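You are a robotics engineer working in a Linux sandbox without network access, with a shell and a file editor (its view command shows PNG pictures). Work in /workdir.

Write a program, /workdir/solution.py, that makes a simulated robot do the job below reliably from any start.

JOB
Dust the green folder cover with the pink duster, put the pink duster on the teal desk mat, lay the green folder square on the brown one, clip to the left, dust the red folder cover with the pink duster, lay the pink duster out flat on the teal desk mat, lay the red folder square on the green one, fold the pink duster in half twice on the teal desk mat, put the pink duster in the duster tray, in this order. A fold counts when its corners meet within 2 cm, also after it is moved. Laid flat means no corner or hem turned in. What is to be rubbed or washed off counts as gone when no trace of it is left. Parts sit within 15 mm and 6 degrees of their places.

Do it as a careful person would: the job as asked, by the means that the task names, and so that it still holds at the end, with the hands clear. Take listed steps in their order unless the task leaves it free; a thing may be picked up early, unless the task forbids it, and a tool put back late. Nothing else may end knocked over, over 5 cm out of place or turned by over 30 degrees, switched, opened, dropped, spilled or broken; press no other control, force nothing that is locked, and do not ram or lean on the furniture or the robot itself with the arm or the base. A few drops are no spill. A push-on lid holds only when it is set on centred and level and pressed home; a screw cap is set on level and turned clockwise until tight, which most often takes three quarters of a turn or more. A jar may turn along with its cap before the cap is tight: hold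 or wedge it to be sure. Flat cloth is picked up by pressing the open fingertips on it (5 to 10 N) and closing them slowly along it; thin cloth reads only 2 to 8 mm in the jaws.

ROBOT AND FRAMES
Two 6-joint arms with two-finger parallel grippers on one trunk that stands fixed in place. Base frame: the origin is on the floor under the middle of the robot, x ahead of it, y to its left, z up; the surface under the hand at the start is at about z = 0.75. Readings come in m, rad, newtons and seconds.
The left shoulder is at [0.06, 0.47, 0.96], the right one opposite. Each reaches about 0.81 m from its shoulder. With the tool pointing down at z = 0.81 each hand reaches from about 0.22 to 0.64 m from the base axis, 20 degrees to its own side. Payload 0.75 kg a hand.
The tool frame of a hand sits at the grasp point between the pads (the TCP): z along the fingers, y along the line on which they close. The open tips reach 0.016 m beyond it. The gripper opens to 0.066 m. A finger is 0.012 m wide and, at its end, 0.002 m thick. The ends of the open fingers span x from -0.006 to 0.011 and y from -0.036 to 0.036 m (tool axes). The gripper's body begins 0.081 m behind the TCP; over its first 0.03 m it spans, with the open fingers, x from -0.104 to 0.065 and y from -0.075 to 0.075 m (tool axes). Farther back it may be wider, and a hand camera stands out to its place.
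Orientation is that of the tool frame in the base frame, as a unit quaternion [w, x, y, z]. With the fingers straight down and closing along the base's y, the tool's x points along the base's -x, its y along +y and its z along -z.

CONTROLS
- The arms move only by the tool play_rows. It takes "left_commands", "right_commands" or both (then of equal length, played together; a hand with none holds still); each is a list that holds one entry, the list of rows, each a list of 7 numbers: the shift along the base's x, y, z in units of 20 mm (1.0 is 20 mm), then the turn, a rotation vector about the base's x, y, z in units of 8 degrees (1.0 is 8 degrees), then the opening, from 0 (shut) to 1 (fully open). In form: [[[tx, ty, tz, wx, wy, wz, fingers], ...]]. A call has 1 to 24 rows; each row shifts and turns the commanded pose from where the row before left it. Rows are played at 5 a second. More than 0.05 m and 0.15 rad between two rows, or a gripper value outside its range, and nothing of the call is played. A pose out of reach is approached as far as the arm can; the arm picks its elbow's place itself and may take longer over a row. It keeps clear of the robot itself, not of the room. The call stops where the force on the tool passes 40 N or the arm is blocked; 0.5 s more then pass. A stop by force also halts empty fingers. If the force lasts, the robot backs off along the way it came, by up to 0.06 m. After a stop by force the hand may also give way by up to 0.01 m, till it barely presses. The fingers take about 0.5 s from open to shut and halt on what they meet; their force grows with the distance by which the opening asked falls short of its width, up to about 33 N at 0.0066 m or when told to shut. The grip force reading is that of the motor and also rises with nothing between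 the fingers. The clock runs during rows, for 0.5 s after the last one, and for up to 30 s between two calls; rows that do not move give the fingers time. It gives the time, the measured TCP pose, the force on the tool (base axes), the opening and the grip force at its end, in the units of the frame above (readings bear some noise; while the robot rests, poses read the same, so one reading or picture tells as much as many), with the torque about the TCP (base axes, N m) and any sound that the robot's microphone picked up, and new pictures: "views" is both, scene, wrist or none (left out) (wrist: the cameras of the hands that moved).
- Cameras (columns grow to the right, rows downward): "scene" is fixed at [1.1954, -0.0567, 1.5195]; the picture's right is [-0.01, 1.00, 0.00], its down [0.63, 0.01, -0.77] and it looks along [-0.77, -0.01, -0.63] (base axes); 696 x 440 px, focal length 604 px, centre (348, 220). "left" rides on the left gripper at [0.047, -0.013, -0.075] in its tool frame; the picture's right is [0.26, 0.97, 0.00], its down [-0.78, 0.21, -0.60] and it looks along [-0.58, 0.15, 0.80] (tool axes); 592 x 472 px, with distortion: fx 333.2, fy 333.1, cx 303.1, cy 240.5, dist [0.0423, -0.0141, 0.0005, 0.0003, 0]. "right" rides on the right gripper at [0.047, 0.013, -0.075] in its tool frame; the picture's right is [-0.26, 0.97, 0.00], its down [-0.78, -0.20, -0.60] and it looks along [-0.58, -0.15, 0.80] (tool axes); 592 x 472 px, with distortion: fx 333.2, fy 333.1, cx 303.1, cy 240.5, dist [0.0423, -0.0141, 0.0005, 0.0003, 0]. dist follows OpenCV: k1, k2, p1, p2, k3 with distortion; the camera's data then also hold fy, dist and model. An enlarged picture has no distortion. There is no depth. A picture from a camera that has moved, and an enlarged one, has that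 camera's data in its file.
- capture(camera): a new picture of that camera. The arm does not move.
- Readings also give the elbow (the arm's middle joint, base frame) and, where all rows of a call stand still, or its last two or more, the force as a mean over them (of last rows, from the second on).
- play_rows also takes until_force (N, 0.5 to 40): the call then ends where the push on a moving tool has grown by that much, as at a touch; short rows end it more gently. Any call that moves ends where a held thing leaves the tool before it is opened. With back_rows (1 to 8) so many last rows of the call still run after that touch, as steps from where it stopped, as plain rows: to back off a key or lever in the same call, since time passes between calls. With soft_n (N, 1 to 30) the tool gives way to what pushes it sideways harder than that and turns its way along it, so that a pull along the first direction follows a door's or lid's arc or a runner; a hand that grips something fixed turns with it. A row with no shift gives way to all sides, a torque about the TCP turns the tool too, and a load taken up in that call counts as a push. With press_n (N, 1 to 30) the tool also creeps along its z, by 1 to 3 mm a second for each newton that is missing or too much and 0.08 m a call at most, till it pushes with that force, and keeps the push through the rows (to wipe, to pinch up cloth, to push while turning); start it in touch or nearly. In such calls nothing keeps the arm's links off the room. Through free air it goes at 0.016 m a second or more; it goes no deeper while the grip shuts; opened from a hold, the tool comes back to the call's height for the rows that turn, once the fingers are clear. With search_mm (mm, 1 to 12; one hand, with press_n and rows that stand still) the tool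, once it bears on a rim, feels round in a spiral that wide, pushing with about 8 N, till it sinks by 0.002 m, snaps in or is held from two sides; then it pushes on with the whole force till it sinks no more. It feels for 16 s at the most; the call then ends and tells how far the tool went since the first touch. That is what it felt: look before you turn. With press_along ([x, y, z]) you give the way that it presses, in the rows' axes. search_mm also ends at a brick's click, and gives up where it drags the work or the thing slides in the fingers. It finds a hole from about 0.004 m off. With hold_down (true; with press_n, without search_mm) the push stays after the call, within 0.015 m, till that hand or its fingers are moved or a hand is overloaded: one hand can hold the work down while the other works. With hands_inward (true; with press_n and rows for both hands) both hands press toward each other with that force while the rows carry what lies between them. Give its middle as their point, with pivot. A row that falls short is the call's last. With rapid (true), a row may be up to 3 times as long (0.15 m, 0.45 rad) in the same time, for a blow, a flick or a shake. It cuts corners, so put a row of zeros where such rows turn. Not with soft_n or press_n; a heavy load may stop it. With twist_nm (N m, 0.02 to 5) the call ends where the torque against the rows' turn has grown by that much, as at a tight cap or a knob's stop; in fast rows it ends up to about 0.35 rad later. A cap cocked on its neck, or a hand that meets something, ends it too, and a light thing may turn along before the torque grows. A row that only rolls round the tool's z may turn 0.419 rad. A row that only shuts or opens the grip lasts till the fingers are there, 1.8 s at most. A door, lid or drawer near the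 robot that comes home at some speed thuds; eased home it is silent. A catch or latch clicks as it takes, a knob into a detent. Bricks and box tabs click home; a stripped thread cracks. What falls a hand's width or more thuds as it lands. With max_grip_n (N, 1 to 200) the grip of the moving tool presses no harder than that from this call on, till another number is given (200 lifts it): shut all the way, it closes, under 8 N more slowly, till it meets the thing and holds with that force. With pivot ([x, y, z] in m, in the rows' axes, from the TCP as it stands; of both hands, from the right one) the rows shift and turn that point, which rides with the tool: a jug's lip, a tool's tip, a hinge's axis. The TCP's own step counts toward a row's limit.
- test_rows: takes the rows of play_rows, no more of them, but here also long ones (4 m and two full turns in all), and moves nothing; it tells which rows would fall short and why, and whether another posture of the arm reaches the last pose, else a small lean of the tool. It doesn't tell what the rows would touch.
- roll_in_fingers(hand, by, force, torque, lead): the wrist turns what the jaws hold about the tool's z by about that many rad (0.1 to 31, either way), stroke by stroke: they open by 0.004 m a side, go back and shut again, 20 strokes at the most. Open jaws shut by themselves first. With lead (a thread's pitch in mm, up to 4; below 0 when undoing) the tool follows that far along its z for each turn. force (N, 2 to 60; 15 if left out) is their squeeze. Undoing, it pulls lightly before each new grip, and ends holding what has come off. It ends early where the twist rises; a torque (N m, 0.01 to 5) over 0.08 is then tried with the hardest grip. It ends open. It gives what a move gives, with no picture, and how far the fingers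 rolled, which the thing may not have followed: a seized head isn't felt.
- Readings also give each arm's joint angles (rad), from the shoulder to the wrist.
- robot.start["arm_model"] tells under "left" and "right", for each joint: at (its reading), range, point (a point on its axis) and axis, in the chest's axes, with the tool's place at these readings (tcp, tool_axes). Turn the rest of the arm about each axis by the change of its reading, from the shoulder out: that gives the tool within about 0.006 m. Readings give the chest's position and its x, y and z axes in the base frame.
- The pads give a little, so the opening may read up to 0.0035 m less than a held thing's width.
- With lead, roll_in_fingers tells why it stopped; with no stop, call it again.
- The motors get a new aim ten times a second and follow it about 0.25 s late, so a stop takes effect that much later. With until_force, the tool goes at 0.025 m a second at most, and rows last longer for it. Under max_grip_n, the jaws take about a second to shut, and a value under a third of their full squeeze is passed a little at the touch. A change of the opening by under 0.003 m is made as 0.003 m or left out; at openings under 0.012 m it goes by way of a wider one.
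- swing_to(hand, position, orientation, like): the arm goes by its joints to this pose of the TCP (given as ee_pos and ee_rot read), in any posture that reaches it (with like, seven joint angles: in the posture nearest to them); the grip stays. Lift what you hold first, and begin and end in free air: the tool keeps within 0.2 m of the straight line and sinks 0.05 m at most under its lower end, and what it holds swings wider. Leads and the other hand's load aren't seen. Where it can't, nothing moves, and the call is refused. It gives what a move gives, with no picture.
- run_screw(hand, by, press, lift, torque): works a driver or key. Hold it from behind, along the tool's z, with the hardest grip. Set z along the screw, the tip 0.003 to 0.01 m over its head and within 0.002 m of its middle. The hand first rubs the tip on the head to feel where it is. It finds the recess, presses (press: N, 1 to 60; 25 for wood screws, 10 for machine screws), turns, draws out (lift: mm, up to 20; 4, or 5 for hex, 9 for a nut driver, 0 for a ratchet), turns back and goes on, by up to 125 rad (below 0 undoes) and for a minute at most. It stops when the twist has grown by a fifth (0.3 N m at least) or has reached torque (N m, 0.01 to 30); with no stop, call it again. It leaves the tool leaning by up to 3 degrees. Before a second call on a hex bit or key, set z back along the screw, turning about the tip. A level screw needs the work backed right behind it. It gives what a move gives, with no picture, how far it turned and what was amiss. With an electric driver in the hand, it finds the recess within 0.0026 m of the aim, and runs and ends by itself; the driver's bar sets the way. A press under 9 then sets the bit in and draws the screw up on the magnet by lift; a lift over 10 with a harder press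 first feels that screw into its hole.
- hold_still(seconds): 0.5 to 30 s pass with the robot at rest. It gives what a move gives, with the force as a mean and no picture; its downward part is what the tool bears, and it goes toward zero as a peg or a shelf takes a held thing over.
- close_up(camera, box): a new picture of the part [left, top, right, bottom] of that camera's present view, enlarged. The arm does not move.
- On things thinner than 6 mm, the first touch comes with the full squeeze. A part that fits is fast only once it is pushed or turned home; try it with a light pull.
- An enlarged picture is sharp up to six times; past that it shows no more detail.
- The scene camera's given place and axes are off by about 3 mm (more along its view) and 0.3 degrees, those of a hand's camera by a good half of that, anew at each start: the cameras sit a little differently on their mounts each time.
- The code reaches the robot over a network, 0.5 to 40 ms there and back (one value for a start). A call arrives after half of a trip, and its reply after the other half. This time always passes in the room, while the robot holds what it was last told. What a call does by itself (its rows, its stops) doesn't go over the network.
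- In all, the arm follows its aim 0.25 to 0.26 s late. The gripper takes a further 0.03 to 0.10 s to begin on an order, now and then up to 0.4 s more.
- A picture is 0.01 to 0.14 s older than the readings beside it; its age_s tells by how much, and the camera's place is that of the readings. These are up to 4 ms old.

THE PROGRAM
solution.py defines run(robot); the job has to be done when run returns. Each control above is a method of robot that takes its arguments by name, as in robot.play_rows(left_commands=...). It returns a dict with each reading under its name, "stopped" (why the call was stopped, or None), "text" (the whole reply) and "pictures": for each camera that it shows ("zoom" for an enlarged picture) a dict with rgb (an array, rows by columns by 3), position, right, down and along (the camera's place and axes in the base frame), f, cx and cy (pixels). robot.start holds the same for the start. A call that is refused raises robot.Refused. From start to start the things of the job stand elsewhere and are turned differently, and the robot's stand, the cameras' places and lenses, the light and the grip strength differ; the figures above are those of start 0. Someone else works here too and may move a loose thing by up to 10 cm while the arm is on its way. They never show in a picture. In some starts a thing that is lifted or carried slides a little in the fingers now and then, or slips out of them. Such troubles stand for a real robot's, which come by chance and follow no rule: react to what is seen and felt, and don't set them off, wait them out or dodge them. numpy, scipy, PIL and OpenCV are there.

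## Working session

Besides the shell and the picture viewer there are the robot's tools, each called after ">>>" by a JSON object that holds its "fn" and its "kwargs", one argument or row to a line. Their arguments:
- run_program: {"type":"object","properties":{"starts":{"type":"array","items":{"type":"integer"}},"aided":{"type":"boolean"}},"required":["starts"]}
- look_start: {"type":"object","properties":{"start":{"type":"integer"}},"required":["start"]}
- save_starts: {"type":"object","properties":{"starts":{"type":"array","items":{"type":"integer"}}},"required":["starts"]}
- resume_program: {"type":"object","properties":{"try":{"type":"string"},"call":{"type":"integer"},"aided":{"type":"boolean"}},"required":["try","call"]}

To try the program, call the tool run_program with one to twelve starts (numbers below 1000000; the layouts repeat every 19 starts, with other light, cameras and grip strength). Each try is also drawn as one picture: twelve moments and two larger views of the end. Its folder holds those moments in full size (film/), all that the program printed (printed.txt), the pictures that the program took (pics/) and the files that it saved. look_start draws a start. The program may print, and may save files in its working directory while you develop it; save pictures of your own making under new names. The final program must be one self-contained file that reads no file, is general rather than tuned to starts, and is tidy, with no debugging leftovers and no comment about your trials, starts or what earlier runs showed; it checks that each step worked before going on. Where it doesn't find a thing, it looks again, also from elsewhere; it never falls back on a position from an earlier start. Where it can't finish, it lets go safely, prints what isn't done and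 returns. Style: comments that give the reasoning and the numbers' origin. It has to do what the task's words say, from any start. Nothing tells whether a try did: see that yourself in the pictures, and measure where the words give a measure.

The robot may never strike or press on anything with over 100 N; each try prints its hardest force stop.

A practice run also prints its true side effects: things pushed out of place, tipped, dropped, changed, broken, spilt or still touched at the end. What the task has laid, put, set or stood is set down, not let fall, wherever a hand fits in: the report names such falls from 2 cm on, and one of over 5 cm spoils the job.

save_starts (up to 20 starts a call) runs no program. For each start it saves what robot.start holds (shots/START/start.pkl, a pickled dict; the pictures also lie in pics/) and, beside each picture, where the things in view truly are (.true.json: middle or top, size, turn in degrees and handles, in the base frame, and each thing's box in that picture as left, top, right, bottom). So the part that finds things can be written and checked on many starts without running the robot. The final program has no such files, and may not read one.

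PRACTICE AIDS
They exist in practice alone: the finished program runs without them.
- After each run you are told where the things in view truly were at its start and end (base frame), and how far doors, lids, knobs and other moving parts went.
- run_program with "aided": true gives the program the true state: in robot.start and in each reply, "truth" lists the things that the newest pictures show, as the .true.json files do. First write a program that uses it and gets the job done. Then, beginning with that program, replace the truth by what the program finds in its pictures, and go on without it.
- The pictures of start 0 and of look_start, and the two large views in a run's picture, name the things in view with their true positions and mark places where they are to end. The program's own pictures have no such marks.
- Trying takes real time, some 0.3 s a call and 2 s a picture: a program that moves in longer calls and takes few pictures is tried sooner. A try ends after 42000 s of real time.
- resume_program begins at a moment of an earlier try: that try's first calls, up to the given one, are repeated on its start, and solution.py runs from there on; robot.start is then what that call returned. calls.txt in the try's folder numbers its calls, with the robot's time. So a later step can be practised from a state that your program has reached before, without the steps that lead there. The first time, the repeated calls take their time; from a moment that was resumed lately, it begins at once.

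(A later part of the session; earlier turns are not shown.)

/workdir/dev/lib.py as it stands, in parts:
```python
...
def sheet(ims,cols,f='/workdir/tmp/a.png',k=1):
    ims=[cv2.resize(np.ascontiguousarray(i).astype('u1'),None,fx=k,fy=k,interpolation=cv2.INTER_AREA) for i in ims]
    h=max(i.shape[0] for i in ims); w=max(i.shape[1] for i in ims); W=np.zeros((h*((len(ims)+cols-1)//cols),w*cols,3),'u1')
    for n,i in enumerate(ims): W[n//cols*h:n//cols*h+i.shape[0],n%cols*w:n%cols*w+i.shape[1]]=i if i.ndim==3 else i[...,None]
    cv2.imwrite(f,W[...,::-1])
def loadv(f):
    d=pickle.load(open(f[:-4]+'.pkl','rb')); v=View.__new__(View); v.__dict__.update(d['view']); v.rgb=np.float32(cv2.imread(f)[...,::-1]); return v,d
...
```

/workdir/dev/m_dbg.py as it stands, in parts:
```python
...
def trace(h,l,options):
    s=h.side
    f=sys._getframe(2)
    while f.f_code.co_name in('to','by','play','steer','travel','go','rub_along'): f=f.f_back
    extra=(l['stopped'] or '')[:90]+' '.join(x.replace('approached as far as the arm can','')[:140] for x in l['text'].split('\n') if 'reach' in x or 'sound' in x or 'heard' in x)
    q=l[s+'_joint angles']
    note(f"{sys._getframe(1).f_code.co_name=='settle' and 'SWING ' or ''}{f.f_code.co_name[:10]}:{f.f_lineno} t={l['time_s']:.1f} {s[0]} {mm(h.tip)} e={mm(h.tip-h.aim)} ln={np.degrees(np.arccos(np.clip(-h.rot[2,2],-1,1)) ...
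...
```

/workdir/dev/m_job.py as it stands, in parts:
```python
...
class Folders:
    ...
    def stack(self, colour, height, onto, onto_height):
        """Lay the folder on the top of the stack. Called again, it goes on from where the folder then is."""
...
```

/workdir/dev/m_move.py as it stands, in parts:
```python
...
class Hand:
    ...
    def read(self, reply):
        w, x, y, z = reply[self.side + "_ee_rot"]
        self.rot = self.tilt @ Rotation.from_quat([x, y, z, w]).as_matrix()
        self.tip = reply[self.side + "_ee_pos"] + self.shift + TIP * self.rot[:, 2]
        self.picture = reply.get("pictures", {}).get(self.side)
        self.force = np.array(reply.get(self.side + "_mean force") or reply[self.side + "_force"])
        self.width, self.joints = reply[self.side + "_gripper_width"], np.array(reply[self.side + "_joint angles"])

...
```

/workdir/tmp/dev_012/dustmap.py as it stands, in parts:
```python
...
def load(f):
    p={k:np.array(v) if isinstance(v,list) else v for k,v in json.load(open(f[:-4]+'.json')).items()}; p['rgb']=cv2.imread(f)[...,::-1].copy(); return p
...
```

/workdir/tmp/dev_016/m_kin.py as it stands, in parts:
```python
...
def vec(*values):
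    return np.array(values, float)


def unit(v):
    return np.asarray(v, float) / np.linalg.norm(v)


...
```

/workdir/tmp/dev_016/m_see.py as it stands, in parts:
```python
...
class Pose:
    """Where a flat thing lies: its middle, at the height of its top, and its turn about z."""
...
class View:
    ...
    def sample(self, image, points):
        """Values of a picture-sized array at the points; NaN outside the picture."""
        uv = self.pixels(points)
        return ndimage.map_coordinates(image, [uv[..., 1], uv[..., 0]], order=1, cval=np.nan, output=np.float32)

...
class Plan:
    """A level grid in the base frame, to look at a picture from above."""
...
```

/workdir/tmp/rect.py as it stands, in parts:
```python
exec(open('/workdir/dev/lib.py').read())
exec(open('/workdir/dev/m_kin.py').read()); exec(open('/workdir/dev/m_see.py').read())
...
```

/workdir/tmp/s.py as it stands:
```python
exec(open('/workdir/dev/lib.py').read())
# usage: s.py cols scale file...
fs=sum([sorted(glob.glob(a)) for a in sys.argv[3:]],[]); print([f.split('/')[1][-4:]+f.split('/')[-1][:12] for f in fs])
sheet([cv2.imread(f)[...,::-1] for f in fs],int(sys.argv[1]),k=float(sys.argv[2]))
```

View /workdir/tmp/a.png

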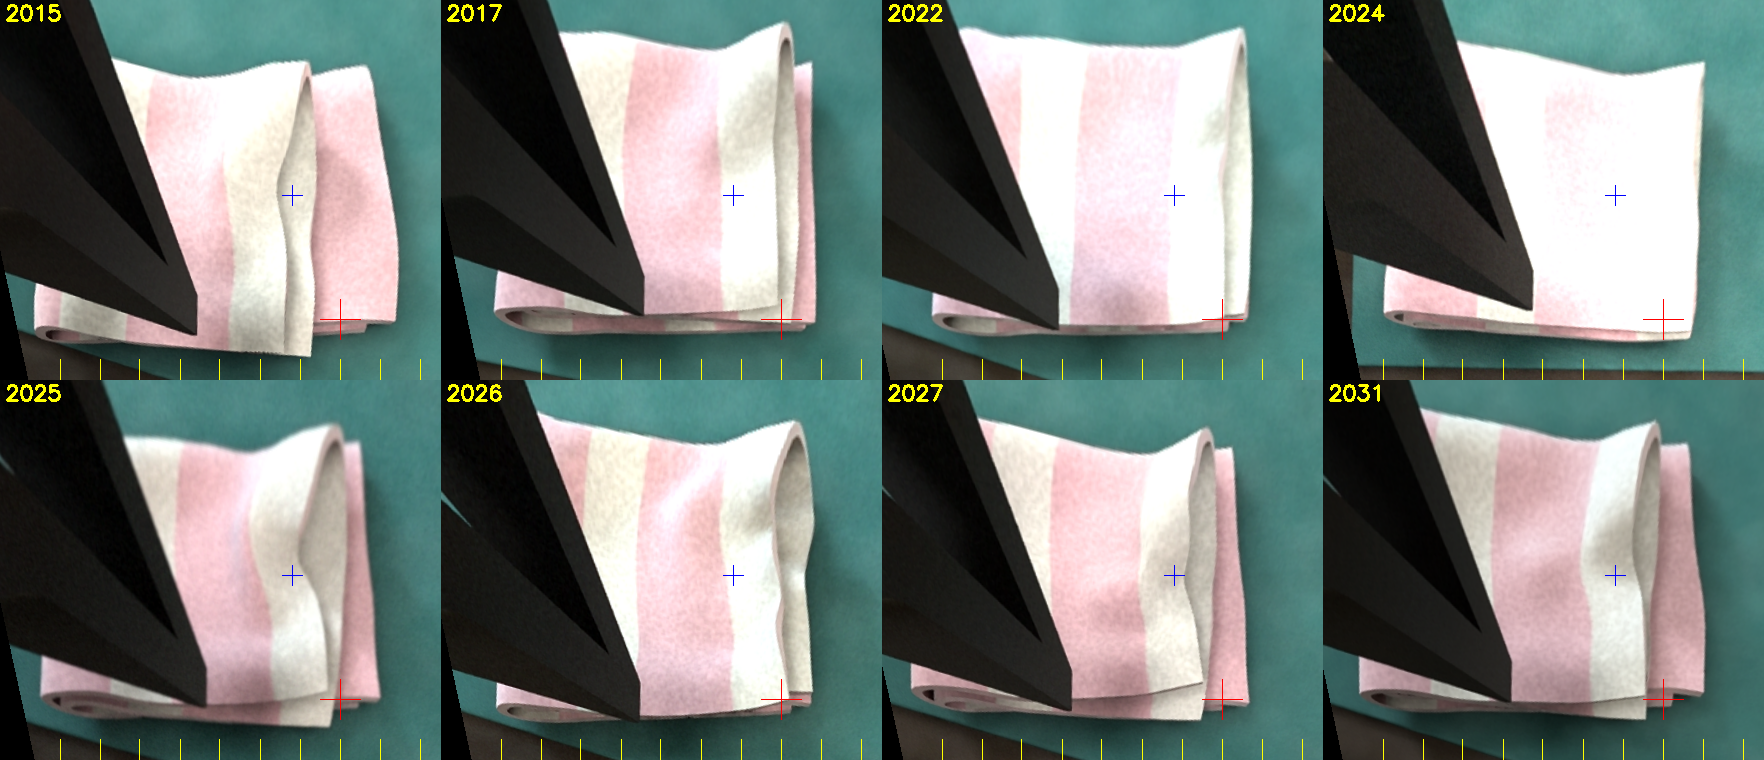

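```bash
cd /workdir; for s in 2015 2025 2027 2031 2017 2022 2024 2026; do d=runs/017_start$s; echo == $s $(grep 'find from_scene teal' $d/trace.txt | tail -1); awk '/# at bottom/{f=1} /### put the duster in the tray/{f=0} f' $d/trace.txt | grep '# at\|off\|pinch:835\|pinch:840\|second_fol:1167' | grep -v 'off low' | cut -c1-110; done; python tmp/s.py 4 0.68 'runs/017_start20*/v*_dragged_scene.png'
```

```text
== 2015 ## find from_scene teal [487 -94 754] -1.1 0.99
# at bottom [318 7] [401 -267]
# off placed left [2 -2 12] w 2.3
# off placed right [1 2 9] w 2.7
# at strip [398 -287] [398 -287]
# off down right [0 -2 4] w 41.7
pinch:835 t=518.1 r [392 -7 759] e=[-13 15 -8] ln=24 F=[4 13 7] w=5.9 g=12  
# off shut right [7 -18 -2] w 5.9
pinch:840 t=519.4 r [388 -24 784] e=[-7 -6 -20] ln=24 F=[4 9 -4] w=4.3 g=25  
# off lifted right [3 -36 23] w 4.3
# at dragged [375 -187] [375 -179]
second_fol:1167 t=525.6 r [426 -149 779] e=[-8 -2 2] ln=28 F=[-3 -4 8] w=4.3 g=25  
# off placed right [-1 -4 1] w 4.3
== 2025 ## find from_scene teal [481 -81 754] -0.3 1.0
# at bottom [316 11] [395 -262]
# off placed left [0 2 0] w 2.5
# off placed right [3 -1 8] w 2.9
# at strip [397 -278] [397 -278]
# off down right [1 1 5] w 41.9
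pinch:835 t=512.0 r [386 0 762] e=[-9 13 -5] ln=23 F=[3 14 8] w=5.1 g=23  
# off shut right [4 -15 1] w 5.1
pinch:840 t=513.3 r [387 -21 785] e=[-3 -10 -22] ln=23 F=[3 7 -4] w=4.2 g=23  
# off lifted right [4 -36 24] w 4.2
# at dragged [368 -184] [371 -178]
second_fol:1167 t=519.4 r [423 -144 780] e=[-1 -4 0] ln=28 F=[1 1 5] w=4.1 g=23  
# off placed right [1 0 2] w 4.1
== 2027 ## find from_scene teal [559 -96 754] 1.4 0.98
# at bottom [388 -2] [477 -277]
# off placed left [0 0 2] w 2.4
# off placed right [4 0 12] w 2.4
# at strip [481 -290] [481 -290]
# off down right [-2 0 5] w 41.8
pinch:835 t=635.4 r [457 -9 764] e=[-15 23 -4] ln=30 F=[2 13 8] w=5.4 g=33  
# off shut right [2 -12 3] w 5.4
pinch:840 t=636.7 r [457 -29 781] e=[-4 -9 -28] ln=28 F=[0 -1 -5] w=4.3 g=29  
# off lifted right [2 -33 20] w 4.3
# at dragged [443 -191] [446 -180]
second_fol:1167 t=643.0 r [493 -152 778] e=[-3 2 -3] ln=33 F=[0 0 5] w=4.3 g=29  
# off placed right [1 -2 0] w 4.3
== 2031 ## find from_scene teal [503 -92 754] -0.9 0.98
# at bottom [339 6] [423 -270]
# off placed left [2 -1 9] w 3.2
# off placed right [4 0 8] w 3.2
# at strip [430 -286] [430 -286]
# off down right [1 -1 4] w 41.5
pinch:835 t=628.3 r [407 -3 762] e=[-14 25 -1] ln=24 F=[3 14 8] w=7.0 g=10  
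# off shut right [1 -14 1] w 7.0
pinch:840 t=630.2 r [407 -21 783] e=[-3 -7 -24] ln=24 F=[1 0 -5] w=4.3 g=24  
# off lifted right [2 -32 22] w 4.3
# at dragged [386 -184] [395 -179]
second_fol:1167 t=636.3 r [436 -144 776] e=[-6 1 -4] ln=28 F=[-6 -4 5] w=4.3 g=22  
# off placed right [-3 -3 -2] w 4.3
== 2017 ## find from_scene teal [437 -142 754] 2.1 0.99
# at bottom [280 -38] [345 -320]
# off placed left [2 -2 4] w 3.0
# off placed right [2 1 5] w 2.6
# at strip [345 -337] [345 -337]
# off down right [-1 -1 3] w 41.6
pinch:835 t=565.6 r [345 -56 758] e=[-8 22 -1] ln=14 F=[4 18 9] w=6.9 g=15  
# off shut right [-2 -18 -3] w 6.9
pinch:840 t=567.4 r [345 -76 784] e=[-3 -8 -20] ln=17 F=[0 0 -6] w=4.6 g=26  
# off lifted right [-2 -38 23] w 4.6
# at dragged [320 -161] [313 -179]
second_fol:1167 t=573.9 r [373 -122 777] e=[2 1 -2] ln=22 F=[-1 1 3] w=4.3 g=26  
# off placed right [0 1 -1] w 4.3
== 2022 ## find from_scene teal [493 -80 754] 0.0 0.99
# at bottom [324 1] [418 -275]
# off placed left [3 -3 7] w 2.3
# off placed right [3 0 10] w 2.7
# at strip [421 -290] [421 -290]
# off down right [1 1 5] w 42.1
pinch:835 t=527.5 r [392 -2 761] e=[-22 24 -10] ln=21 F=[2 16 8] w=6.5 g=13  
# off shut right [1 -10 0] w 6.5
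pinch:840 t=528.9 r [390 -23 784] e=[-5 -9 -22] ln=21 F=[1 2 -5] w=6.2 g=12  
# off lifted right [0 -31 23] w 6.2
# at dragged [383 -183] [386 -180]
second_fol:1167 t=535.5 r [436 -142 781] e=[-5 2 2] ln=26 F=[1 1 4] w=4.3 g=30  
# off placed right [1 -2 3] w 4.3
== 2024 ## find from_scene teal [443 -242 754] 2.2 0.98
# at bottom [292 -78] [308 -366]
# off placed left [4 0 11] w 2.4
# off placed right [2 -1 4] w 2.4
# at strip [304 -383] [304 -383]
# off down right [1 0 3] w 41.4
pinch:835 t=555.3 r [356 -115 762] e=[-1 11 2] ln=15 F=[2 10 10] w=7.2 g=27  
# off shut right [-2 -26 2] w 7.2
pinch:840 t=556.6 r [356 -132 793] e=[0 -5 -14] ln=17 F=[2 4 -5] w=5.8 g=28  
# off lifted right [-1 -43 32] w 5.8
# at dragged [296 -229] [301 -242]
second_fol:1167 t=562.7 r [357 -202 779] e=[3 -1 1] ln=22 F=[0 2 5] w=5.6 g=27  
# off placed right [0 -1 1] w 5.6
== 2026 ## find from_scene teal [488 -98 754] -2.1 1.0
# at bottom [323 -1] [399 -282]
# off placed left [2 1 6] w 2.5
# off placed right [4 1 9] w 3.1
# at strip [404 -295] [404 -295]
# off down right [0 2 6] w 42.3
pinch:835 t=579.5 r [390 -11 763] e=[-19 18 -3] ln=22 F=[3 16 8] w=6.1 g=10  
# off shut right [1 -12 2] w 6.1
pinch:840 t=581.4 r [388 -33 787] e=[-5 -11 -21] ln=22 F=[2 4 -4] w=4.8 g=26  
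# off lifted right [-2 -35 26] w 4.8
# at dragged [369 -183] [371 -179]
second_fol:1167 t=587.8 r [425 -146 779] e=[-5 -2 1] ln=26 F=[0 -1 4] w=4.4 g=26  
# off placed right [1 -1 1] w 4.4
['2015v037_dragged', '2017v041_dragged', '2022v037_dragged', '2024v036_dragged', '2025v037_dragged', '2026v038_dragged', '2027v041_dragged', '2031v043_dragged']
```

View /workdir/tmp/a.png

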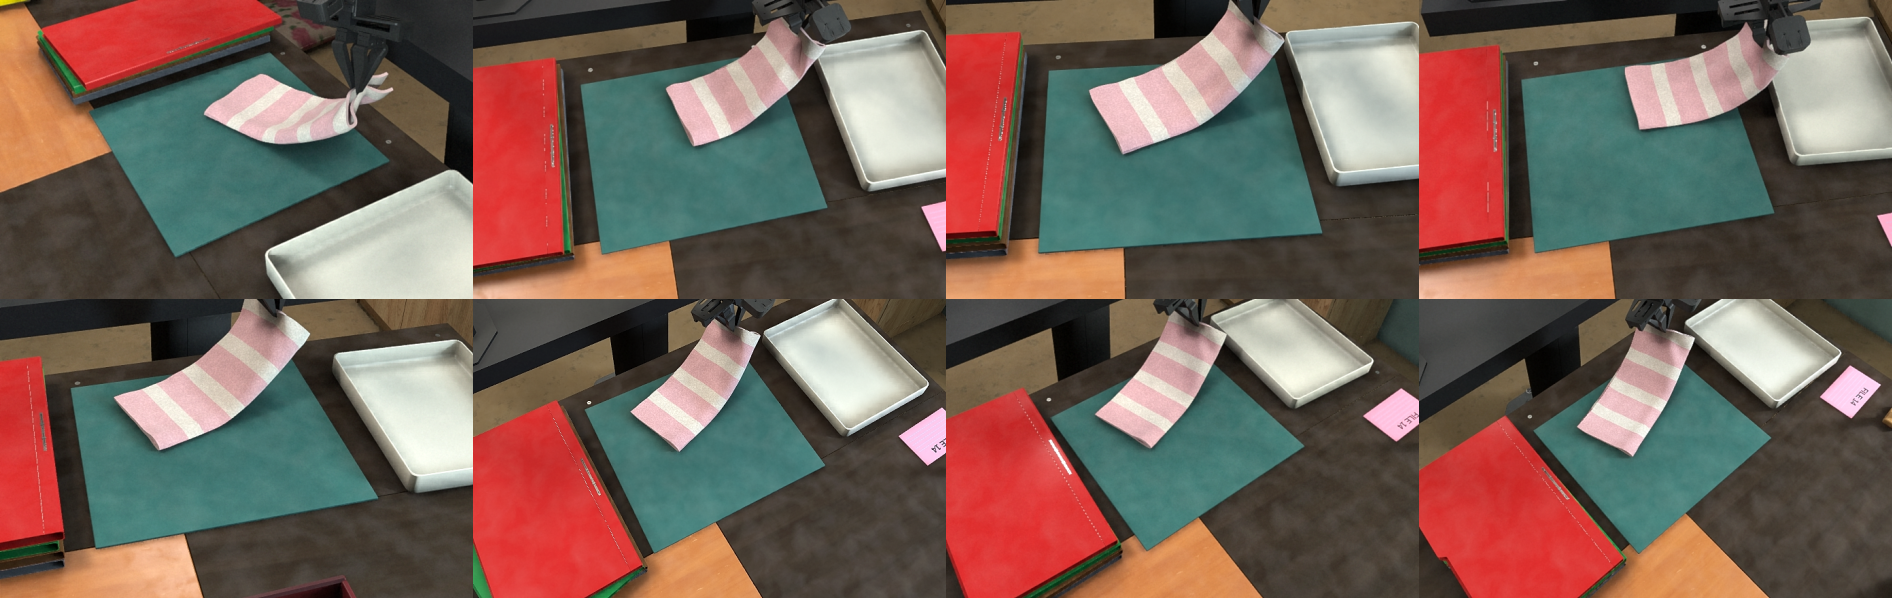

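```bash
cd /workdir; python - <<'E'
import re,glob,numpy as np
for f in sorted(glob.glob('runs/01[56]_*/trace.txt')):
    L=open(f).read().split('\n'); out=[]
    i=[k for k,l in enumerate(L) if l.startswith('## fold1')]
    if not i: continue
    print(f[5:18])
    for l in L[i[0]:]:
        m=re.match(r'## (\w+) (\[\[.*\]\])',l)
        if m and m[1] in ('fold1','placed','released','end','patted'):
            o=np.array([[int(x) for x in r.split()] for r in re.findall(r'\[([-\d ]+)\]',m[2])])
            if m[1]=='fold1':
                a=(o[3]-o[2])[:2]; a=a/np.linalg.norm(a); R=np.array([[a[1],-a[0],0],[a[0],a[1],0],[0,0,1]])
                print(f"  fold1 L {(R@(o[0]-o[3])).round().astype(int).tolist()} R {(R@(o[1]-o[2])).round().astype(int).tolist()}")
            else:
                r=((o-o[2])@R.T).round().astype(int); g=max(np.linalg.norm((a-b)[:2]) for a in o for b in o)
                if g<100: print(f"  {m[1]:9} c1 {r[1].tolist()} c0 {r[0].tolist()} c3 {r[3].tolist()} gap {g:.0f}", 'tip',(R@(tip-o[2])).round().astype(int).tolist() if m[1]=='placed' else '', w if m[1]=='placed' else '')
        m=re.match(r'\S+ t=\S+ r \[([-\d ]+)\].* w=(\S+)',l)
        if m: tip=np.array([int(x) for x in m[1].split()]); w=m[2]
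E
```

```text
015_start1017
  fold1 L [-1, -14, 9] R [-5, -5, 4]
  placed    c1 [-2, 10, 6] c0 [-3, -7, 27] c3 [0, 14, 31] gap 21 tip [69, 23, 20] 4.6
  end       c1 [1, 3, 6] c0 [-3, -14, 8] c3 [1, 0, 23] gap 17 tip  
015_start1145
  fold1 L [2, -7, 7] R [1, -8, 5]
  placed    c1 [3, -4, 4] c0 [37, -20, 24] c3 [39, -2, 35] gap 42 tip [89, 19, 17] 4.4
015_start1153
  fold1 L [-3, -2, 8] R [-4, -7, 5]
  placed    c1 [-4, 14, 6] c0 [-4, 8, 36] c3 [-2, 27, 20] gap 27 tip [63, 7, 20] 11.3
015_start1155
  fold1 L [-5, -8, 8] R [-4, -7, 5]
016_start1900
  fold1 L [-8, -17, 6] R [0, -15, 3]
  placed    c1 [1, -11, 5] c0 [19, -10, 27] c3 [26, -3, 33] gap 27 tip [84, 10, 18] 4.3
  released  c1 [0, -10, 4] c0 [17, -18, 8] c3 [20, -9, 17] gap 24 tip  
  end       c1 [0, -13, 2] c0 [14, -26, 7] c3 [19, -18, 16] gap 30 tip  
016_start1904
  fold1 L [2, -7, 4] R [-7, -9, 1]
  placed    c1 [-6, -5, 4] c0 [-2, 8, 28] c3 [2, 13, 31] gap 19 tip [60, 18, 23] 4.6
  released  c1 [-6, -6, 3] c0 [-5, 4, 14] c3 [-2, 10, 19] gap 16 tip  
  end       c1 [-4, -12, 1] c0 [-5, -3, 13] c3 [-1, 1, 18] gap 13 tip  
016_start1905
  fold1 L [-5, -12, 6] R [-3, -11, 4]
  placed    c1 [-6, 10, 6] c0 [3, 41, 31] c3 [13, 55, 21] gap 56 tip [61, 48, 17] 4.8
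  released  c1 [-6, 10, 6] c0 [11, 5, 14] c3 [9, 34, 14] gap 35 tip  
  patted    c1 [-11, 8, 3] c0 [8, 14, 18] c3 [1, 28, 15] gap 28 tip  
  end       c1 [0, 11, 5] c0 [19, -2, 10] c3 [16, 25, 14] gap 30 tip  
016_start1909
  fold1 L [-5, -14, 8] R [-4, -12, 4]
  placed    c1 [-3, -10, 4] c0 [13, 3, 13] c3 [24, 5, 26] gap 31 tip [71, 22, 18] 4.6
  released  c1 [-4, -21, 1] c0 [9, -10, 10] c3 [17, -9, 21] gap 24 tip  
016_start1911
  fold1 L [-4, -14, 6] R [0, -15, 3]
  placed    c1 [1, -12, 7] c0 [19, 0, 33] c3 [27, 4, 37] gap 30 tip [91, 24, 22] 4.5
  released  c1 [1, -12, 3] c0 [15, -9, 12] c3 [21, -2, 19] gap 22 tip  
016_start1915
  fold1 L [-2, -4, 6] R [-5, -9, 2]
  placed    c1 [-5, -6, 4] c0 [5, 0, 26] c3 [19, 28, 43] gap 41 tip [53, 30, 21] 4.4
  released  c1 [-5, -6, 4] c0 [4, -7, 14] c3 [10, -1, 22] gap 16 tip  
  patted    c1 [-5, 0, 8] c0 [2, 1, 15] c3 [11, 4, 23] gap 16 tip  
  end       c1 [0, -5, 3] c0 [9, -10, 12] c3 [19, -3, 19] gap 19 tip  
```

```bash
cd /workdir; cat > tmp/rect2.py <<'E'
exec(open('/workdir/dev/lib.py').read())
import re
ims=[]
for s in (2015,2025,2027,2031,2017,2022,2024,2026):
    t=open(f'runs/017_start{s}/trace.txt').read(); m=re.findall(r'# at bottom \[(\S+) (\S+)\] \[(\S+) (\S+)\]',t)[-1]
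    c3,c2=vec(*map(float,m[:2]),0)/1000,vec(*map(float,m[2:]),0)/1000; across=level=unit(c3-c2); ahead=np.cross(across,Z)
    row=[]
    for pat,c in (('fold1_left',c3),('low_right',c3),('fold1_right',c2)):
        v,d=loadv(sorted(glob.glob(f'runs/017_start{s}/v*_{pat}.png'))[-1])
        P=Plan(Pose(*c[:2],.763,np.arctan2(ahead[1],ahead[0])),-.03,.15,-.07,.07,.0006)
        im=np.stack([np.nan_to_num(v.sample(v.rgb[...,k],P.points)) for k in range(3)],-1)[::-1,::-1].clip(0,255).astype('u1').copy()
        H,W=im.shape[:2]; px=lambda u,w:(int(W-1-(w+.07)/.0006),int(H-1-(u+.03)/.0006))
        cv2.line(im,px(0,-.07),px(0,.07),(255,0,0),1); cv2.line(im,px(-.03,0),px(.15,0),(255,0,0),1)
        cv2.putText(im,str(s)+pat,(5,20),0,.5,(255,255,0),1); row.append(im)
    ims.append(np.vstack(row))
sheet(ims,8,k=1.0)
E
python tmp/rect2.py
```

```text
(no output)
```

View /workdir/tmp/a.png

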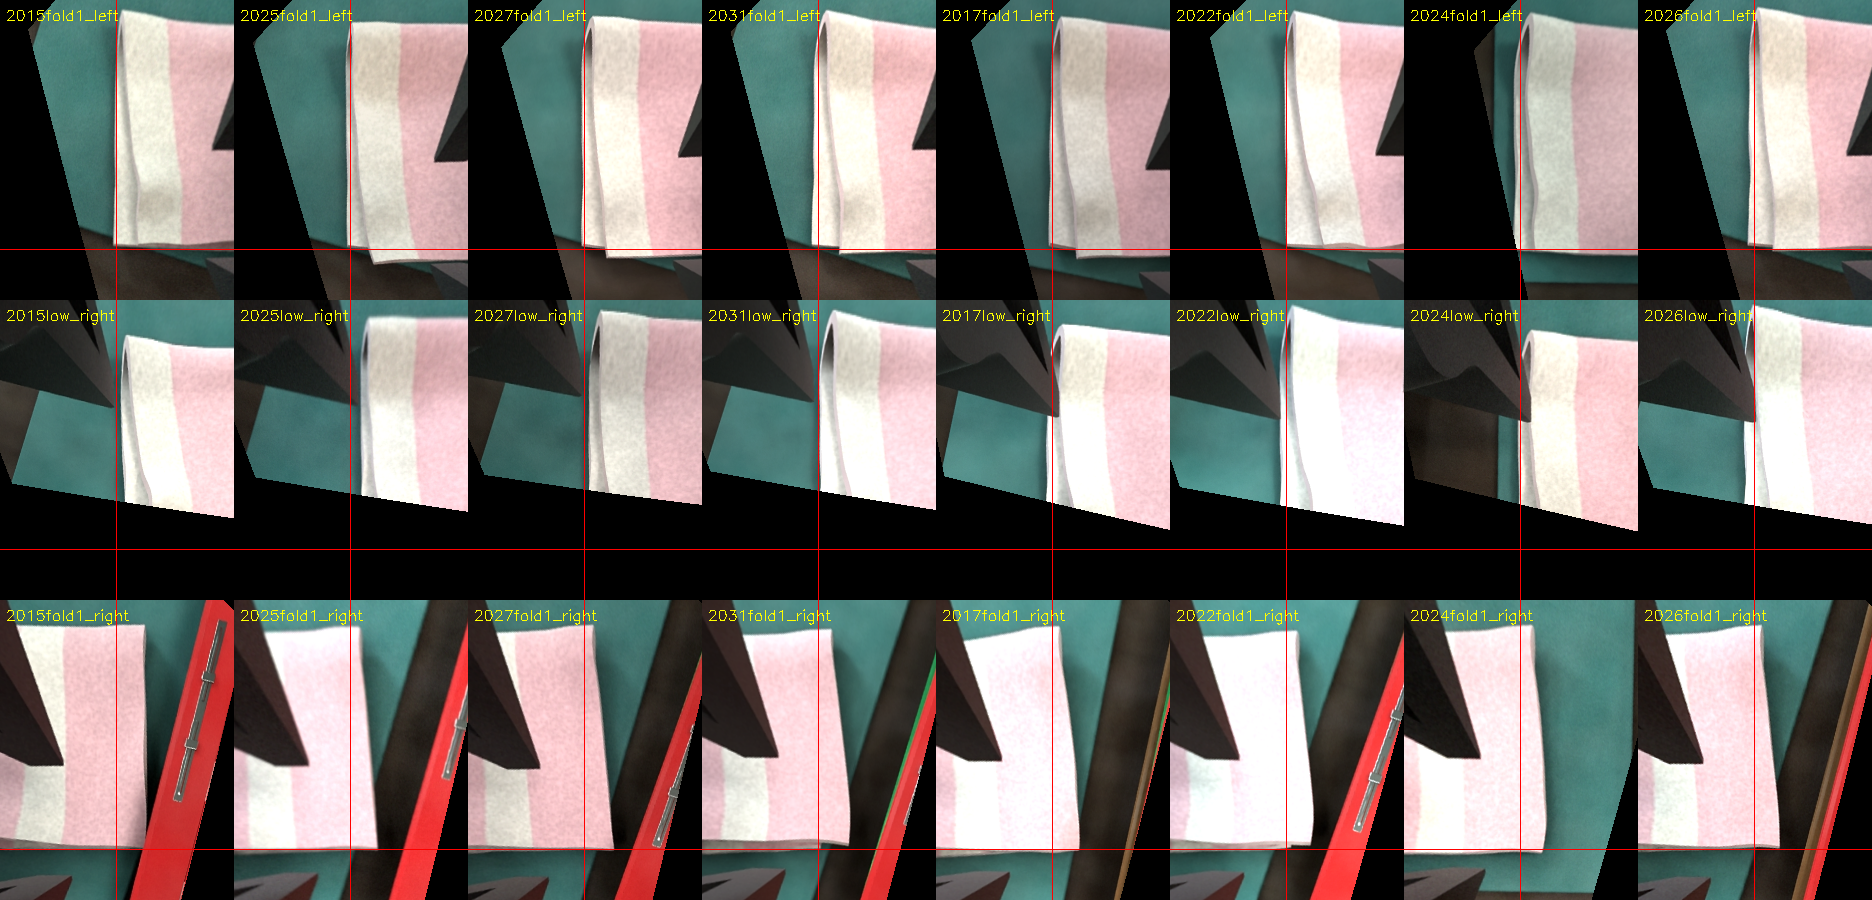

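```bash
cd /workdir
python - <<'E'
import json,glob,numpy as np
P=[]
for f in glob.glob('shots/*/pics/000_scene.json')+glob.glob('runs/01[567]*/pics/000_scene.json'):
    p=json.load(open(f)); P.append((round(float(np.degrees(np.arctan2(-p['along'][1],-p['along'][0])))),np.round(p['position'],2).tolist(),f.split('/')[1][-9:]))
P.sort()
print(len(P)); print([p[0] for p in P])
for p in P[:6]+P[-12:]: print(p)
E
grep -n "def pat" -A22 tmp/dev_016/m_job.py; python tmp/s.py 3 0.9 'runs/017_start2016/v*laid*.png' 'runs/017_start2021/v006*laid*.png' >/dev/null; ls runs/017_start2016/pics | head
```

```text
95
[-90, -89, -89, -64, -54, -53, -52, -51, -50, -50, -49, -47, -45, -44, -44, -43, -43, -42, -42, -42, -41, -41, -40, -37, -34, -33, -33, -32, -31, -31, -31, -30, -29, -29, -29, -29, -28, -27, -26, -23, -22, -22, -21, -21, -18, -18, -17, -17, -17, -17, -17, -16, -15, -14, -14, -14, -14, -13, -13, -13, -13, -13, -12, -11, -10, -10, -9, -8, -8, -7, -7, -7, -4, 0, 0, 1, 1, 1, 3, 3, 3, 5, 7, 7, 12, 15, 16, 16, 21, 26, 43, 55, 144, 145, 150]
(-90, [0.41, -0.71, 1.63], 'start1151')
(-89, [0.36, -0.87, 1.53], '1017')
(-89, [0.36, -0.87, 1.53], 'start1017')
(-64, [0.66, -0.68, 1.63], '1005')
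(-54, [0.81, -0.73, 1.49], '1000')
(-53, [0.75, -0.85, 1.42], '10')
(7, [1.28, 0.07, 1.4], '1025')
(12, [1.46, 0.12, 1.59], '14')
(15, [1.14, 0.08, 1.5], '1016')
(16, [1.14, 0.05, 1.41], '1036')
(16, [1.16, 0.14, 1.44], 'start1905')
(21, [1.09, 0.18, 1.45], 'start1904')
(26, [1.45, 0.53, 1.57], '18')
(43, [1.01, 0.59, 1.85], 'start1145')
(55, [0.83, 0.71, 1.41], 'start2015')
(144, [-0.16, 0.33, 1.6], 'start2016')
(145, [-0.45, 0.46, 1.8], 'start1903')
(150, [-0.53, 0.46, 1.67], 'start2021')
000_left.json
000_left.png
000_right.json
000_right.png
000_scene.json
000_scene.png
002_scene.json
002_scene.png
003_zoom.json
003_zoom.png
```

```bash
cd /workdir; python tmp/s.py 3 0.9 runs/017_start2016/pics/000_scene.png runs/017_start2016/pics/002_scene.png runs/017_start2016/v003_cover_scene.png runs/017_start2021/pics/000_scene.png runs/017_start2021/pics/002_scene.png runs/017_start2021/v003_cover_scene.png; git -C /workdir log --oneline 2>/dev/null | head -3; grep -rn "def pat" tmp/dev_0*/ dev/*.py
```

```text
['2016000_scene.pn', '2016002_scene.pn', '2016v003_cover_s', '2021000_scene.pn', '2021002_scene.pn', '2021v003_cover_s']
tmp/dev_012/m_move.py:101:    def path(self):
tmp/dev_015/m_move.py:103:    def path(self):
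tmp/dev_016/m_move.py:103:    def path(self):
dev/m_move.py:103:    def path(self):
```

View /workdir/tmp/a.png

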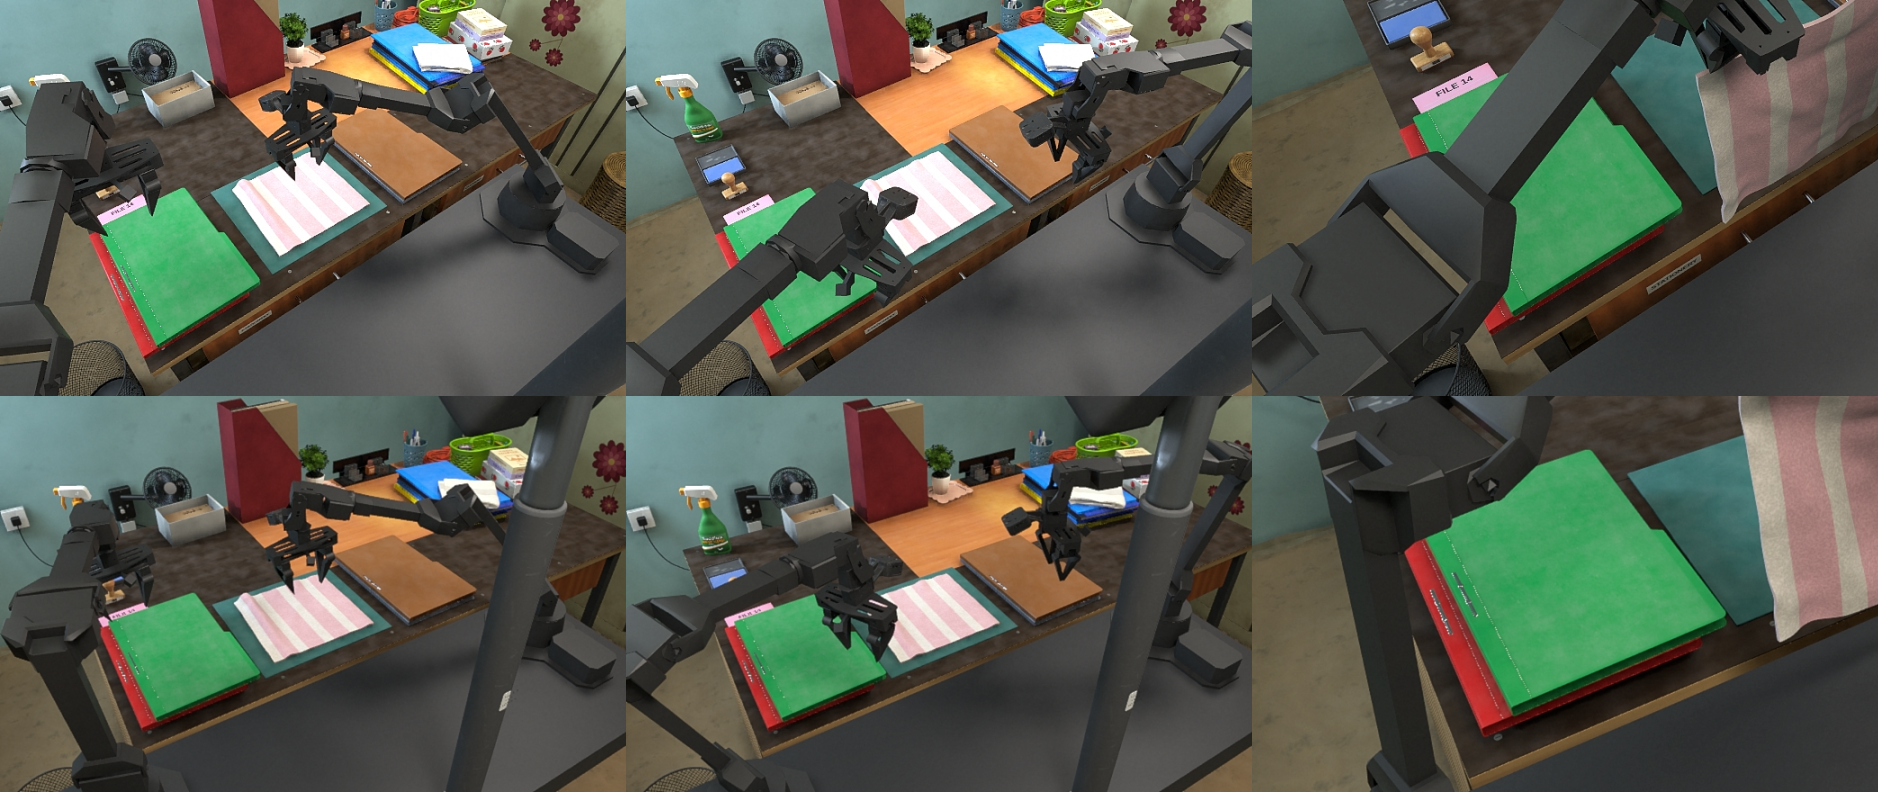

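```bash
cd /workdir; for r in 017_start2016 017_start2021 016_start1903; do echo $r; grep '## find\|# moved\|# dust' runs/$r/trace.txt | grep -v teal | cut -c1-70 | awk '/moved/{m=m" "$NF; next} {if(m)print "  moved shares:" m; m=""; print}' | head -12; done; grep -n -B3 -A16 'patted' tmp/dev_016/m_job.py | head -60
```

```text
017_start2016
### find the desk mat
### dust the green cover
## find from_scene green [462 276 813] 1.0 0.59
## find from_hand green [462 274 813] 0.9 0.85
## find from_scene green [462 275 813] 1.0 0.59
## find from_scene green [462 275 813] 1.0 0.59
  moved shares: 0.54 0.53 0.67 0.67 0.61 0.65 0.5 0.55 0.57 0.46 0.72 0.55 0.57
## find from_scene green [463 275 813] 1.1 0.59
## find from_scene green [463 275 813] 1.1 0.59
  moved shares: 0.57 0.49 0.68 0.68 0.63 0.66 0.49 0.54 0.55 0.47 0.7 0.53 0.55
## find from_scene green [464 275 813] 1.2 0.59
## find from_scene green [464 275 813] 1.2 0.59
017_start2021
### find the desk mat
### dust the green cover
## find from_scene green [455 257 813] 1.6 0.82
## find from_scene green [456 257 813] 1.7 0.79
  moved shares: 0.68 0.55 0.75 0.55 0.66 0.49 0.49 0.49 0.47 0.51
## find from_scene green [456 257 813] 1.7 0.79
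## find from_scene green [456 257 813] 1.8 0.78
  moved shares: 0.68 0.53 0.75 0.55 0.64 0.53 0.45 0.49 0.48 0.43 0.75 0.53 0.49
## find from_scene green [457 257 813] 1.9 0.78
# dust total med 0.152 hidden 3 low [(8 5 -469) (9 2 33)] changed []
  moved shares: 0.68 0.78 0.45
## find from_scene green [457 257 813] 1.9 0.78
016_start1903
### dust ('green' 0.813)
## find from_scene green [436 219 813] 4.7 0.53
## find from_hand green [437 219 813] 4.4 0.86
## find from_scene green [431 219 813] 4.8 0.58
## find from_scene green [431 219 813] 4.7 0.59
  moved shares: 0.5
## find from_scene green [431 220 813] 5.5 0.62
# dust drop med 0.134 min -0.055 max 0.457 grey 0.28
# dust res med 0.011 min -0.072 max 0.697 grey 0.28
  moved shares: 0.57
## find from_scene green [432 219 813] 5.7 0.64
# dust drop med -0.0 min -0.158 max 0.103 grey 0.272
```

```bash
cd /workdir; for s in 2028 2030 2026 2015; do echo == $s; awk '/### lay the red folder/{f++} /### fold the/{f=9} f==1' runs/017_start$s/trace.txt | grep -v '^park\|^SWING\|^  \|^$\|^Traceback' | cut -c1-120 | awk '/^push/{n++; next} {if(n) print "   (push x" n ")"; n=0; print}' | head -48; done
```

```text
== 2028
### lay the red folder on the green one
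## find from_scene red [410 195 799] -0.8 0.99
slide_out:1284 t=492.9 l [363 350 1001] e=[0 5 2] ln=2 F=[-5 2 -2] w=66.0 g=0  
slide_out:1284 t=492.9 r [357 43 813] e=[-1 -9 -1] ln=54 F=[-2 -7 5] w=66.0 g=0 q4=1.8 
# moved? red [0 0 0] 0.89
slide_out:1288 t=494.3 r [358 69 796] e=[-1 -10 0] ln=55 F=[-2 -6 5] w=66.0 g=0 q4=1.9 
slide_out:1289 t=495.2 r [360 82 788] e=[1 -10 -1] ln=56 F=[-6 -9 4] w=66.0 g=0 q4=1.9 
   (push x10)
slide_out:1294 t=509.8 r [356 21 799] e=[-2 -1 -10] ln=55 F=[5 7 -6] w=66.0 g=0 q4=2.0 
## find from_scene red [412 155 799] -0.4 0.99
## find from_scene green [430 -529 792] 0.4 0.93
pick:1301 t=519.1 r [385 -22 848] e=[1 -2 9] ln=54 F=[2 1 4] w=59.8 g=0  
# moved? red [0 1 0] 0.92
pick:1304 t=520.8 r [389 6 808] e=[1 -9 0] ln=55 F=[-4 -5 4] w=59.8 g=0 q4=1.8 
pick:1305 t=522.1 r [395 46 793] e=[0 -8 -1] ln=55 F=[-5 -7 5] w=59.8 g=0 q4=1.7 
pick:1306 t=523.0 r [399 61 782] e=[0 -8 -2] ln=55 F=[-7 -9 4] w=59.8 g=0 q4=1.7 
pick:1313 t=526.4 r [397 78 853] e=[-2 -6 -23] ln=67 F=[4 5 -7] w=14.3 g=19 q4=1.9 
pick:1319 t=527.6 r [394 67 908] e=[-5 -2 -23] ln=67 F=[8 9 -10] w=14.6 g=20 q4=1.8 
carry_over:1323 t=530.5 r [404 -187 936] e=[0 0 0] ln=69 F=[-3 0 0] w=0.0 g=19  stopped in row 9 (right hand): the held 
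<run_path>.Slipped: what was held slipped out of the fingers
let_go_saf:1449 t=532.4 l [173 219 1078] e=[6 0 0] ln=1 F=[-4 4 -4] w=66.0 g=0  
let_go_saf:1449 t=534.6 r [396 -254 940] e=[2 2 -2] ln=69 F=[8 0 -3] w=50.0 g=0  
== 2030
### lay the red folder on the green one
## find from_scene red [442 293 799] -1.9 0.98
slide_out:1284 t=465.8 l [390 445 992] e=[-7 0 -7] ln=1 F=[-5 -1 -2] w=65.7 g=0  
slide_out:1284 t=465.8 r [388 141 808] e=[1 -10 -6] ln=54 F=[-5 -8 5] w=65.7 g=0  
# moved? red [0 0 0] 0.86
slide_out:1288 t=467.1 r [388 169 794] e=[1 -10 -8] ln=55 F=[-6 -10 5] w=65.7 g=0  
slide_out:1289 t=468.1 r [389 181 789] e=[3 -11 -8] ln=56 F=[-7 -12 4] w=65.7 g=0  
   (push x10)
slide_out:1294 t=482.1 r [382 118 799] e=[-2 -4 -18] ln=55 F=[6 10 -7] w=65.7 g=0  
## find from_scene red [442 266 799] -3.9 0.98
## find from_scene green [426 -430 792] 2.7 0.88
pick:1301 t=491.4 r [408 91 841] e=[5 -2 2] ln=55 F=[0 -1 3] w=59.6 g=0  
# moved? red [0 0 0] 0.85
pick:1304 t=492.6 r [408 120 810] e=[2 -7 -5] ln=55 F=[-6 -8 4] w=59.6 g=0  
pick:1305 t=493.9 r [421 155 793] e=[3 -9 -6] ln=55 F=[-7 -9 4] w=59.6 g=0  
pick:1306 t=495.0 r [421 173 781] e=[2 -9 -8] ln=55 F=[-9 -12 6] w=59.6 g=0  
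pick:1313 t=498.6 r [419 192 859] e=[-3 -5 -23] ln=68 F=[5 8 -5] w=1.3 g=32  
<run_path>.Failed: the red folder is not in the jaws
let_go_saf:1449 t=500.5 l [155 218 1063] e=[-2 1 -10] ln=2 F=[1 0 -5] w=65.7 g=0  
let_go_saf:1449 t=502.6 r [401 122 845] e=[-3 -2 -20] ln=68 F=[7 10 -6] w=50.2 g=0 q4=2.1 heard: thud
== 2026
### lay the red folder on the green one
## find from_scene red [485 283 799] 2.3 0.98
slide_out:1284 t=391.0 l [429 430 1000] e=[0 -1 1] ln=2 F=[-7 -1 -4] w=66.0 g=0  
slide_out:1284 t=391.0 r [438 128 809] e=[-3 -10 -5] ln=55 F=[-6 -8 5] w=66.0 g=0  
# moved? red [0 0 0] 0.91
slide_out:1288 t=392.2 r [443 157 794] e=[-1 -9 -6] ln=56 F=[-9 -11 5] w=66.0 g=0  
slide_out:1289 t=393.1 r [440 170 791] e=[-1 -7 -4] ln=58 F=[-4 -4 5] w=66.0 g=0  
   (push x10)
slide_out:1294 t=408.0 r [436 102 797] e=[-8 -5 -18] ln=57 F=[8 9 -6] w=66.0 g=0  
## find from_scene red [492 233 799] 1.9 0.99
## find from_scene green [486 -432 792] 0.8 0.84
pick:1301 t=417.3 r [467 56 844] e=[-4 -1 5] ln=56 F=[2 2 2] w=60.1 g=0  
# moved? red [0 1 0] 0.91
pick:1304 t=418.7 r [479 82 809] e=[-1 -8 -3] ln=55 F=[-8 -7 4] w=60.1 g=0  
pick:1305 t=420.1 r [478 121 791] e=[-4 -9 -5] ln=55 F=[-9 -9 5] w=60.1 g=0  
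pick:1306 t=421.3 r [485 141 784] e=[-2 -7 -4] ln=61 F=[-5 -6 5] w=60.1 g=0  
pick:1313 t=425.2 r [480 151 843] e=[-3 -9 -34] ln=68 F=[4 4 -7] w=14.7 g=25  
pick:1319 t=426.4 r [478 142 891] e=[-6 -3 -41] ln=68 F=[12 13 -12] w=14.0 g=22  
carry_over:1323 t=431.8 r [472 -564 950] e=[-3 0 0] ln=71 F=[-6 6 -3] w=14.7 g=25  
# moved? green [0 -1 0] 0.45
put:1332 t=433.1 r [474 -567 913] e=[-4 -3 2] ln=70 F=[-3 2 -1] w=14.7 g=24  
put:1334 t=434.6 r [475 -566 878] e=[-3 -5 6] ln=71 F=[1 -2 2] w=14.0 g=22  
put:1341 t=436.6 r [476 -574 811] e=[-3 -3 8] ln=57 F=[1 -1 2] w=57.1 g=2  
put:1349 t=439.2 r [475 -626 909] e=[-4 5 -10] ln=58 F=[1 0 -8] w=57.1 g=0  
# moved? green [0 -1 0] 0.35
## find from_scene red [388 -428 806] -50.2 0.84
# spine -3
   (push x10)
## find from_scene red [437 -343 806] -14.6 0.98
# spine 0
   (push x10)
## find from_scene red [453 -415 806] 4.7 0.95
# spine 0
   (push x10)
## find from_scene red [480 -411 806] 5.0 0.9
# spine 0
   (push x10)
## find from_scene red [473 -437 806] 0.3 0.87
# spine 0
   (push x10)
## find from_scene red [486 -435 806] 0.7 0.84
# spine 0
== 2015
### lay the red folder on the green one
## find from_scene red [441 300 799] 3.4 0.72
slide_out:1284 t=355.3 l [377 449 1002] e=[-5 2 3] ln=2 F=[-7 0 -3] w=65.5 g=0  
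slide_out:1284 t=355.3 r [402 146 808] e=[2 -8 -6] ln=55 F=[-4 -7 5] w=65.9 g=0  
# moved? red [0 0 0] 0.72
slide_out:1288 t=356.6 r [403 170 791] e=[5 -10 -10] ln=55 F=[-6 -12 6] w=65.9 g=0  
slide_out:1289 t=357.6 r [398 186 792] e=[5 -8 -7] ln=56 F=[-6 -12 7] w=65.9 g=0  
   (push x10)
slide_out:1294 t=372.3 r [394 121 799] e=[-4 -3 -20] ln=55 F=[7 10 -7] w=65.9 g=0 q4=1.8 
## find from_scene red [450 257 799] 1.0 0.78
## find from_scene green [475 -410 792] 0.3 0.87
pick:1301 t=381.3 r [430 76 837] e=[3 -6 -2] ln=56 F=[0 -1 4] w=60.1 g=0 q4=1.8 
# moved? red [0 0 0] 0.78
pick:1304 t=382.5 r [428 112 813] e=[0 -7 -6] ln=55 F=[-6 -9 4] w=60.1 g=0  
pick:1305 t=383.8 r [438 146 793] e=[1 -7 -7] ln=55 F=[-7 -9 5] w=60.1 g=0  
pick:1306 t=384.7 r [446 160 789] e=[8 -10 -1] ln=56 F=[-8 -16 12] w=59.7 g=0  
pick:1313 t=388.4 r [440 174 845] e=[10 -13 -29] ln=68 F=[0 -2 -4] w=14.4 g=23 q4=1.9 
pick:1319 t=389.6 r [430 166 886] e=[-1 -5 -43] ln=68 F=[9 13 -12] w=13.7 g=21 q4=1.8 
carry_over:1323 t=394.9 r [462 -539 948] e=[-2 2 -3] ln=71 F=[-6 5 -3] w=14.4 g=23  
# moved? green [1 21 0] 0.66
## find follow green [476 -389 792] 0.2 0.68
put:1332 t=396.5 r [464 -525 915] e=[-2 -2 1] ln=70 F=[0 -2 -2] w=14.4 g=23  
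put:1334 t=398.2 r [465 -522 878] e=[-2 -4 4] ln=71 F=[0 -2 0] w=13.7 g=21  
put:1341 t=400.1 r [463 -530 824] e=[-3 -1 20] ln=59 F=[-7 -3 22] w=53.4 g=0  
put:1349 t=402.7 r [463 -584 924] e=[-3 5 -9] ln=57 F=[0 1 -4] w=57.3 g=0  
# moved? green [-1 -12 0] 0.53
## find follow green [476 -401 792] 0.4 0.53
## find from_scene red [462 -469 806] 8.9 0.97
# spine -32
   (push x10)
## find from_scene red [466 -384 806] 0.9 0.93
# spine 0
   (push x9)
## find from_scene red [468 -382 806] 1.5 0.93
# spine 0
   (push x9)
## find from_scene red [467 -383 806] 1.3 0.92
# spine 0
   (push x10)
## find from_scene red [468 -386 806] 0.7 0.91
# spine 0
```

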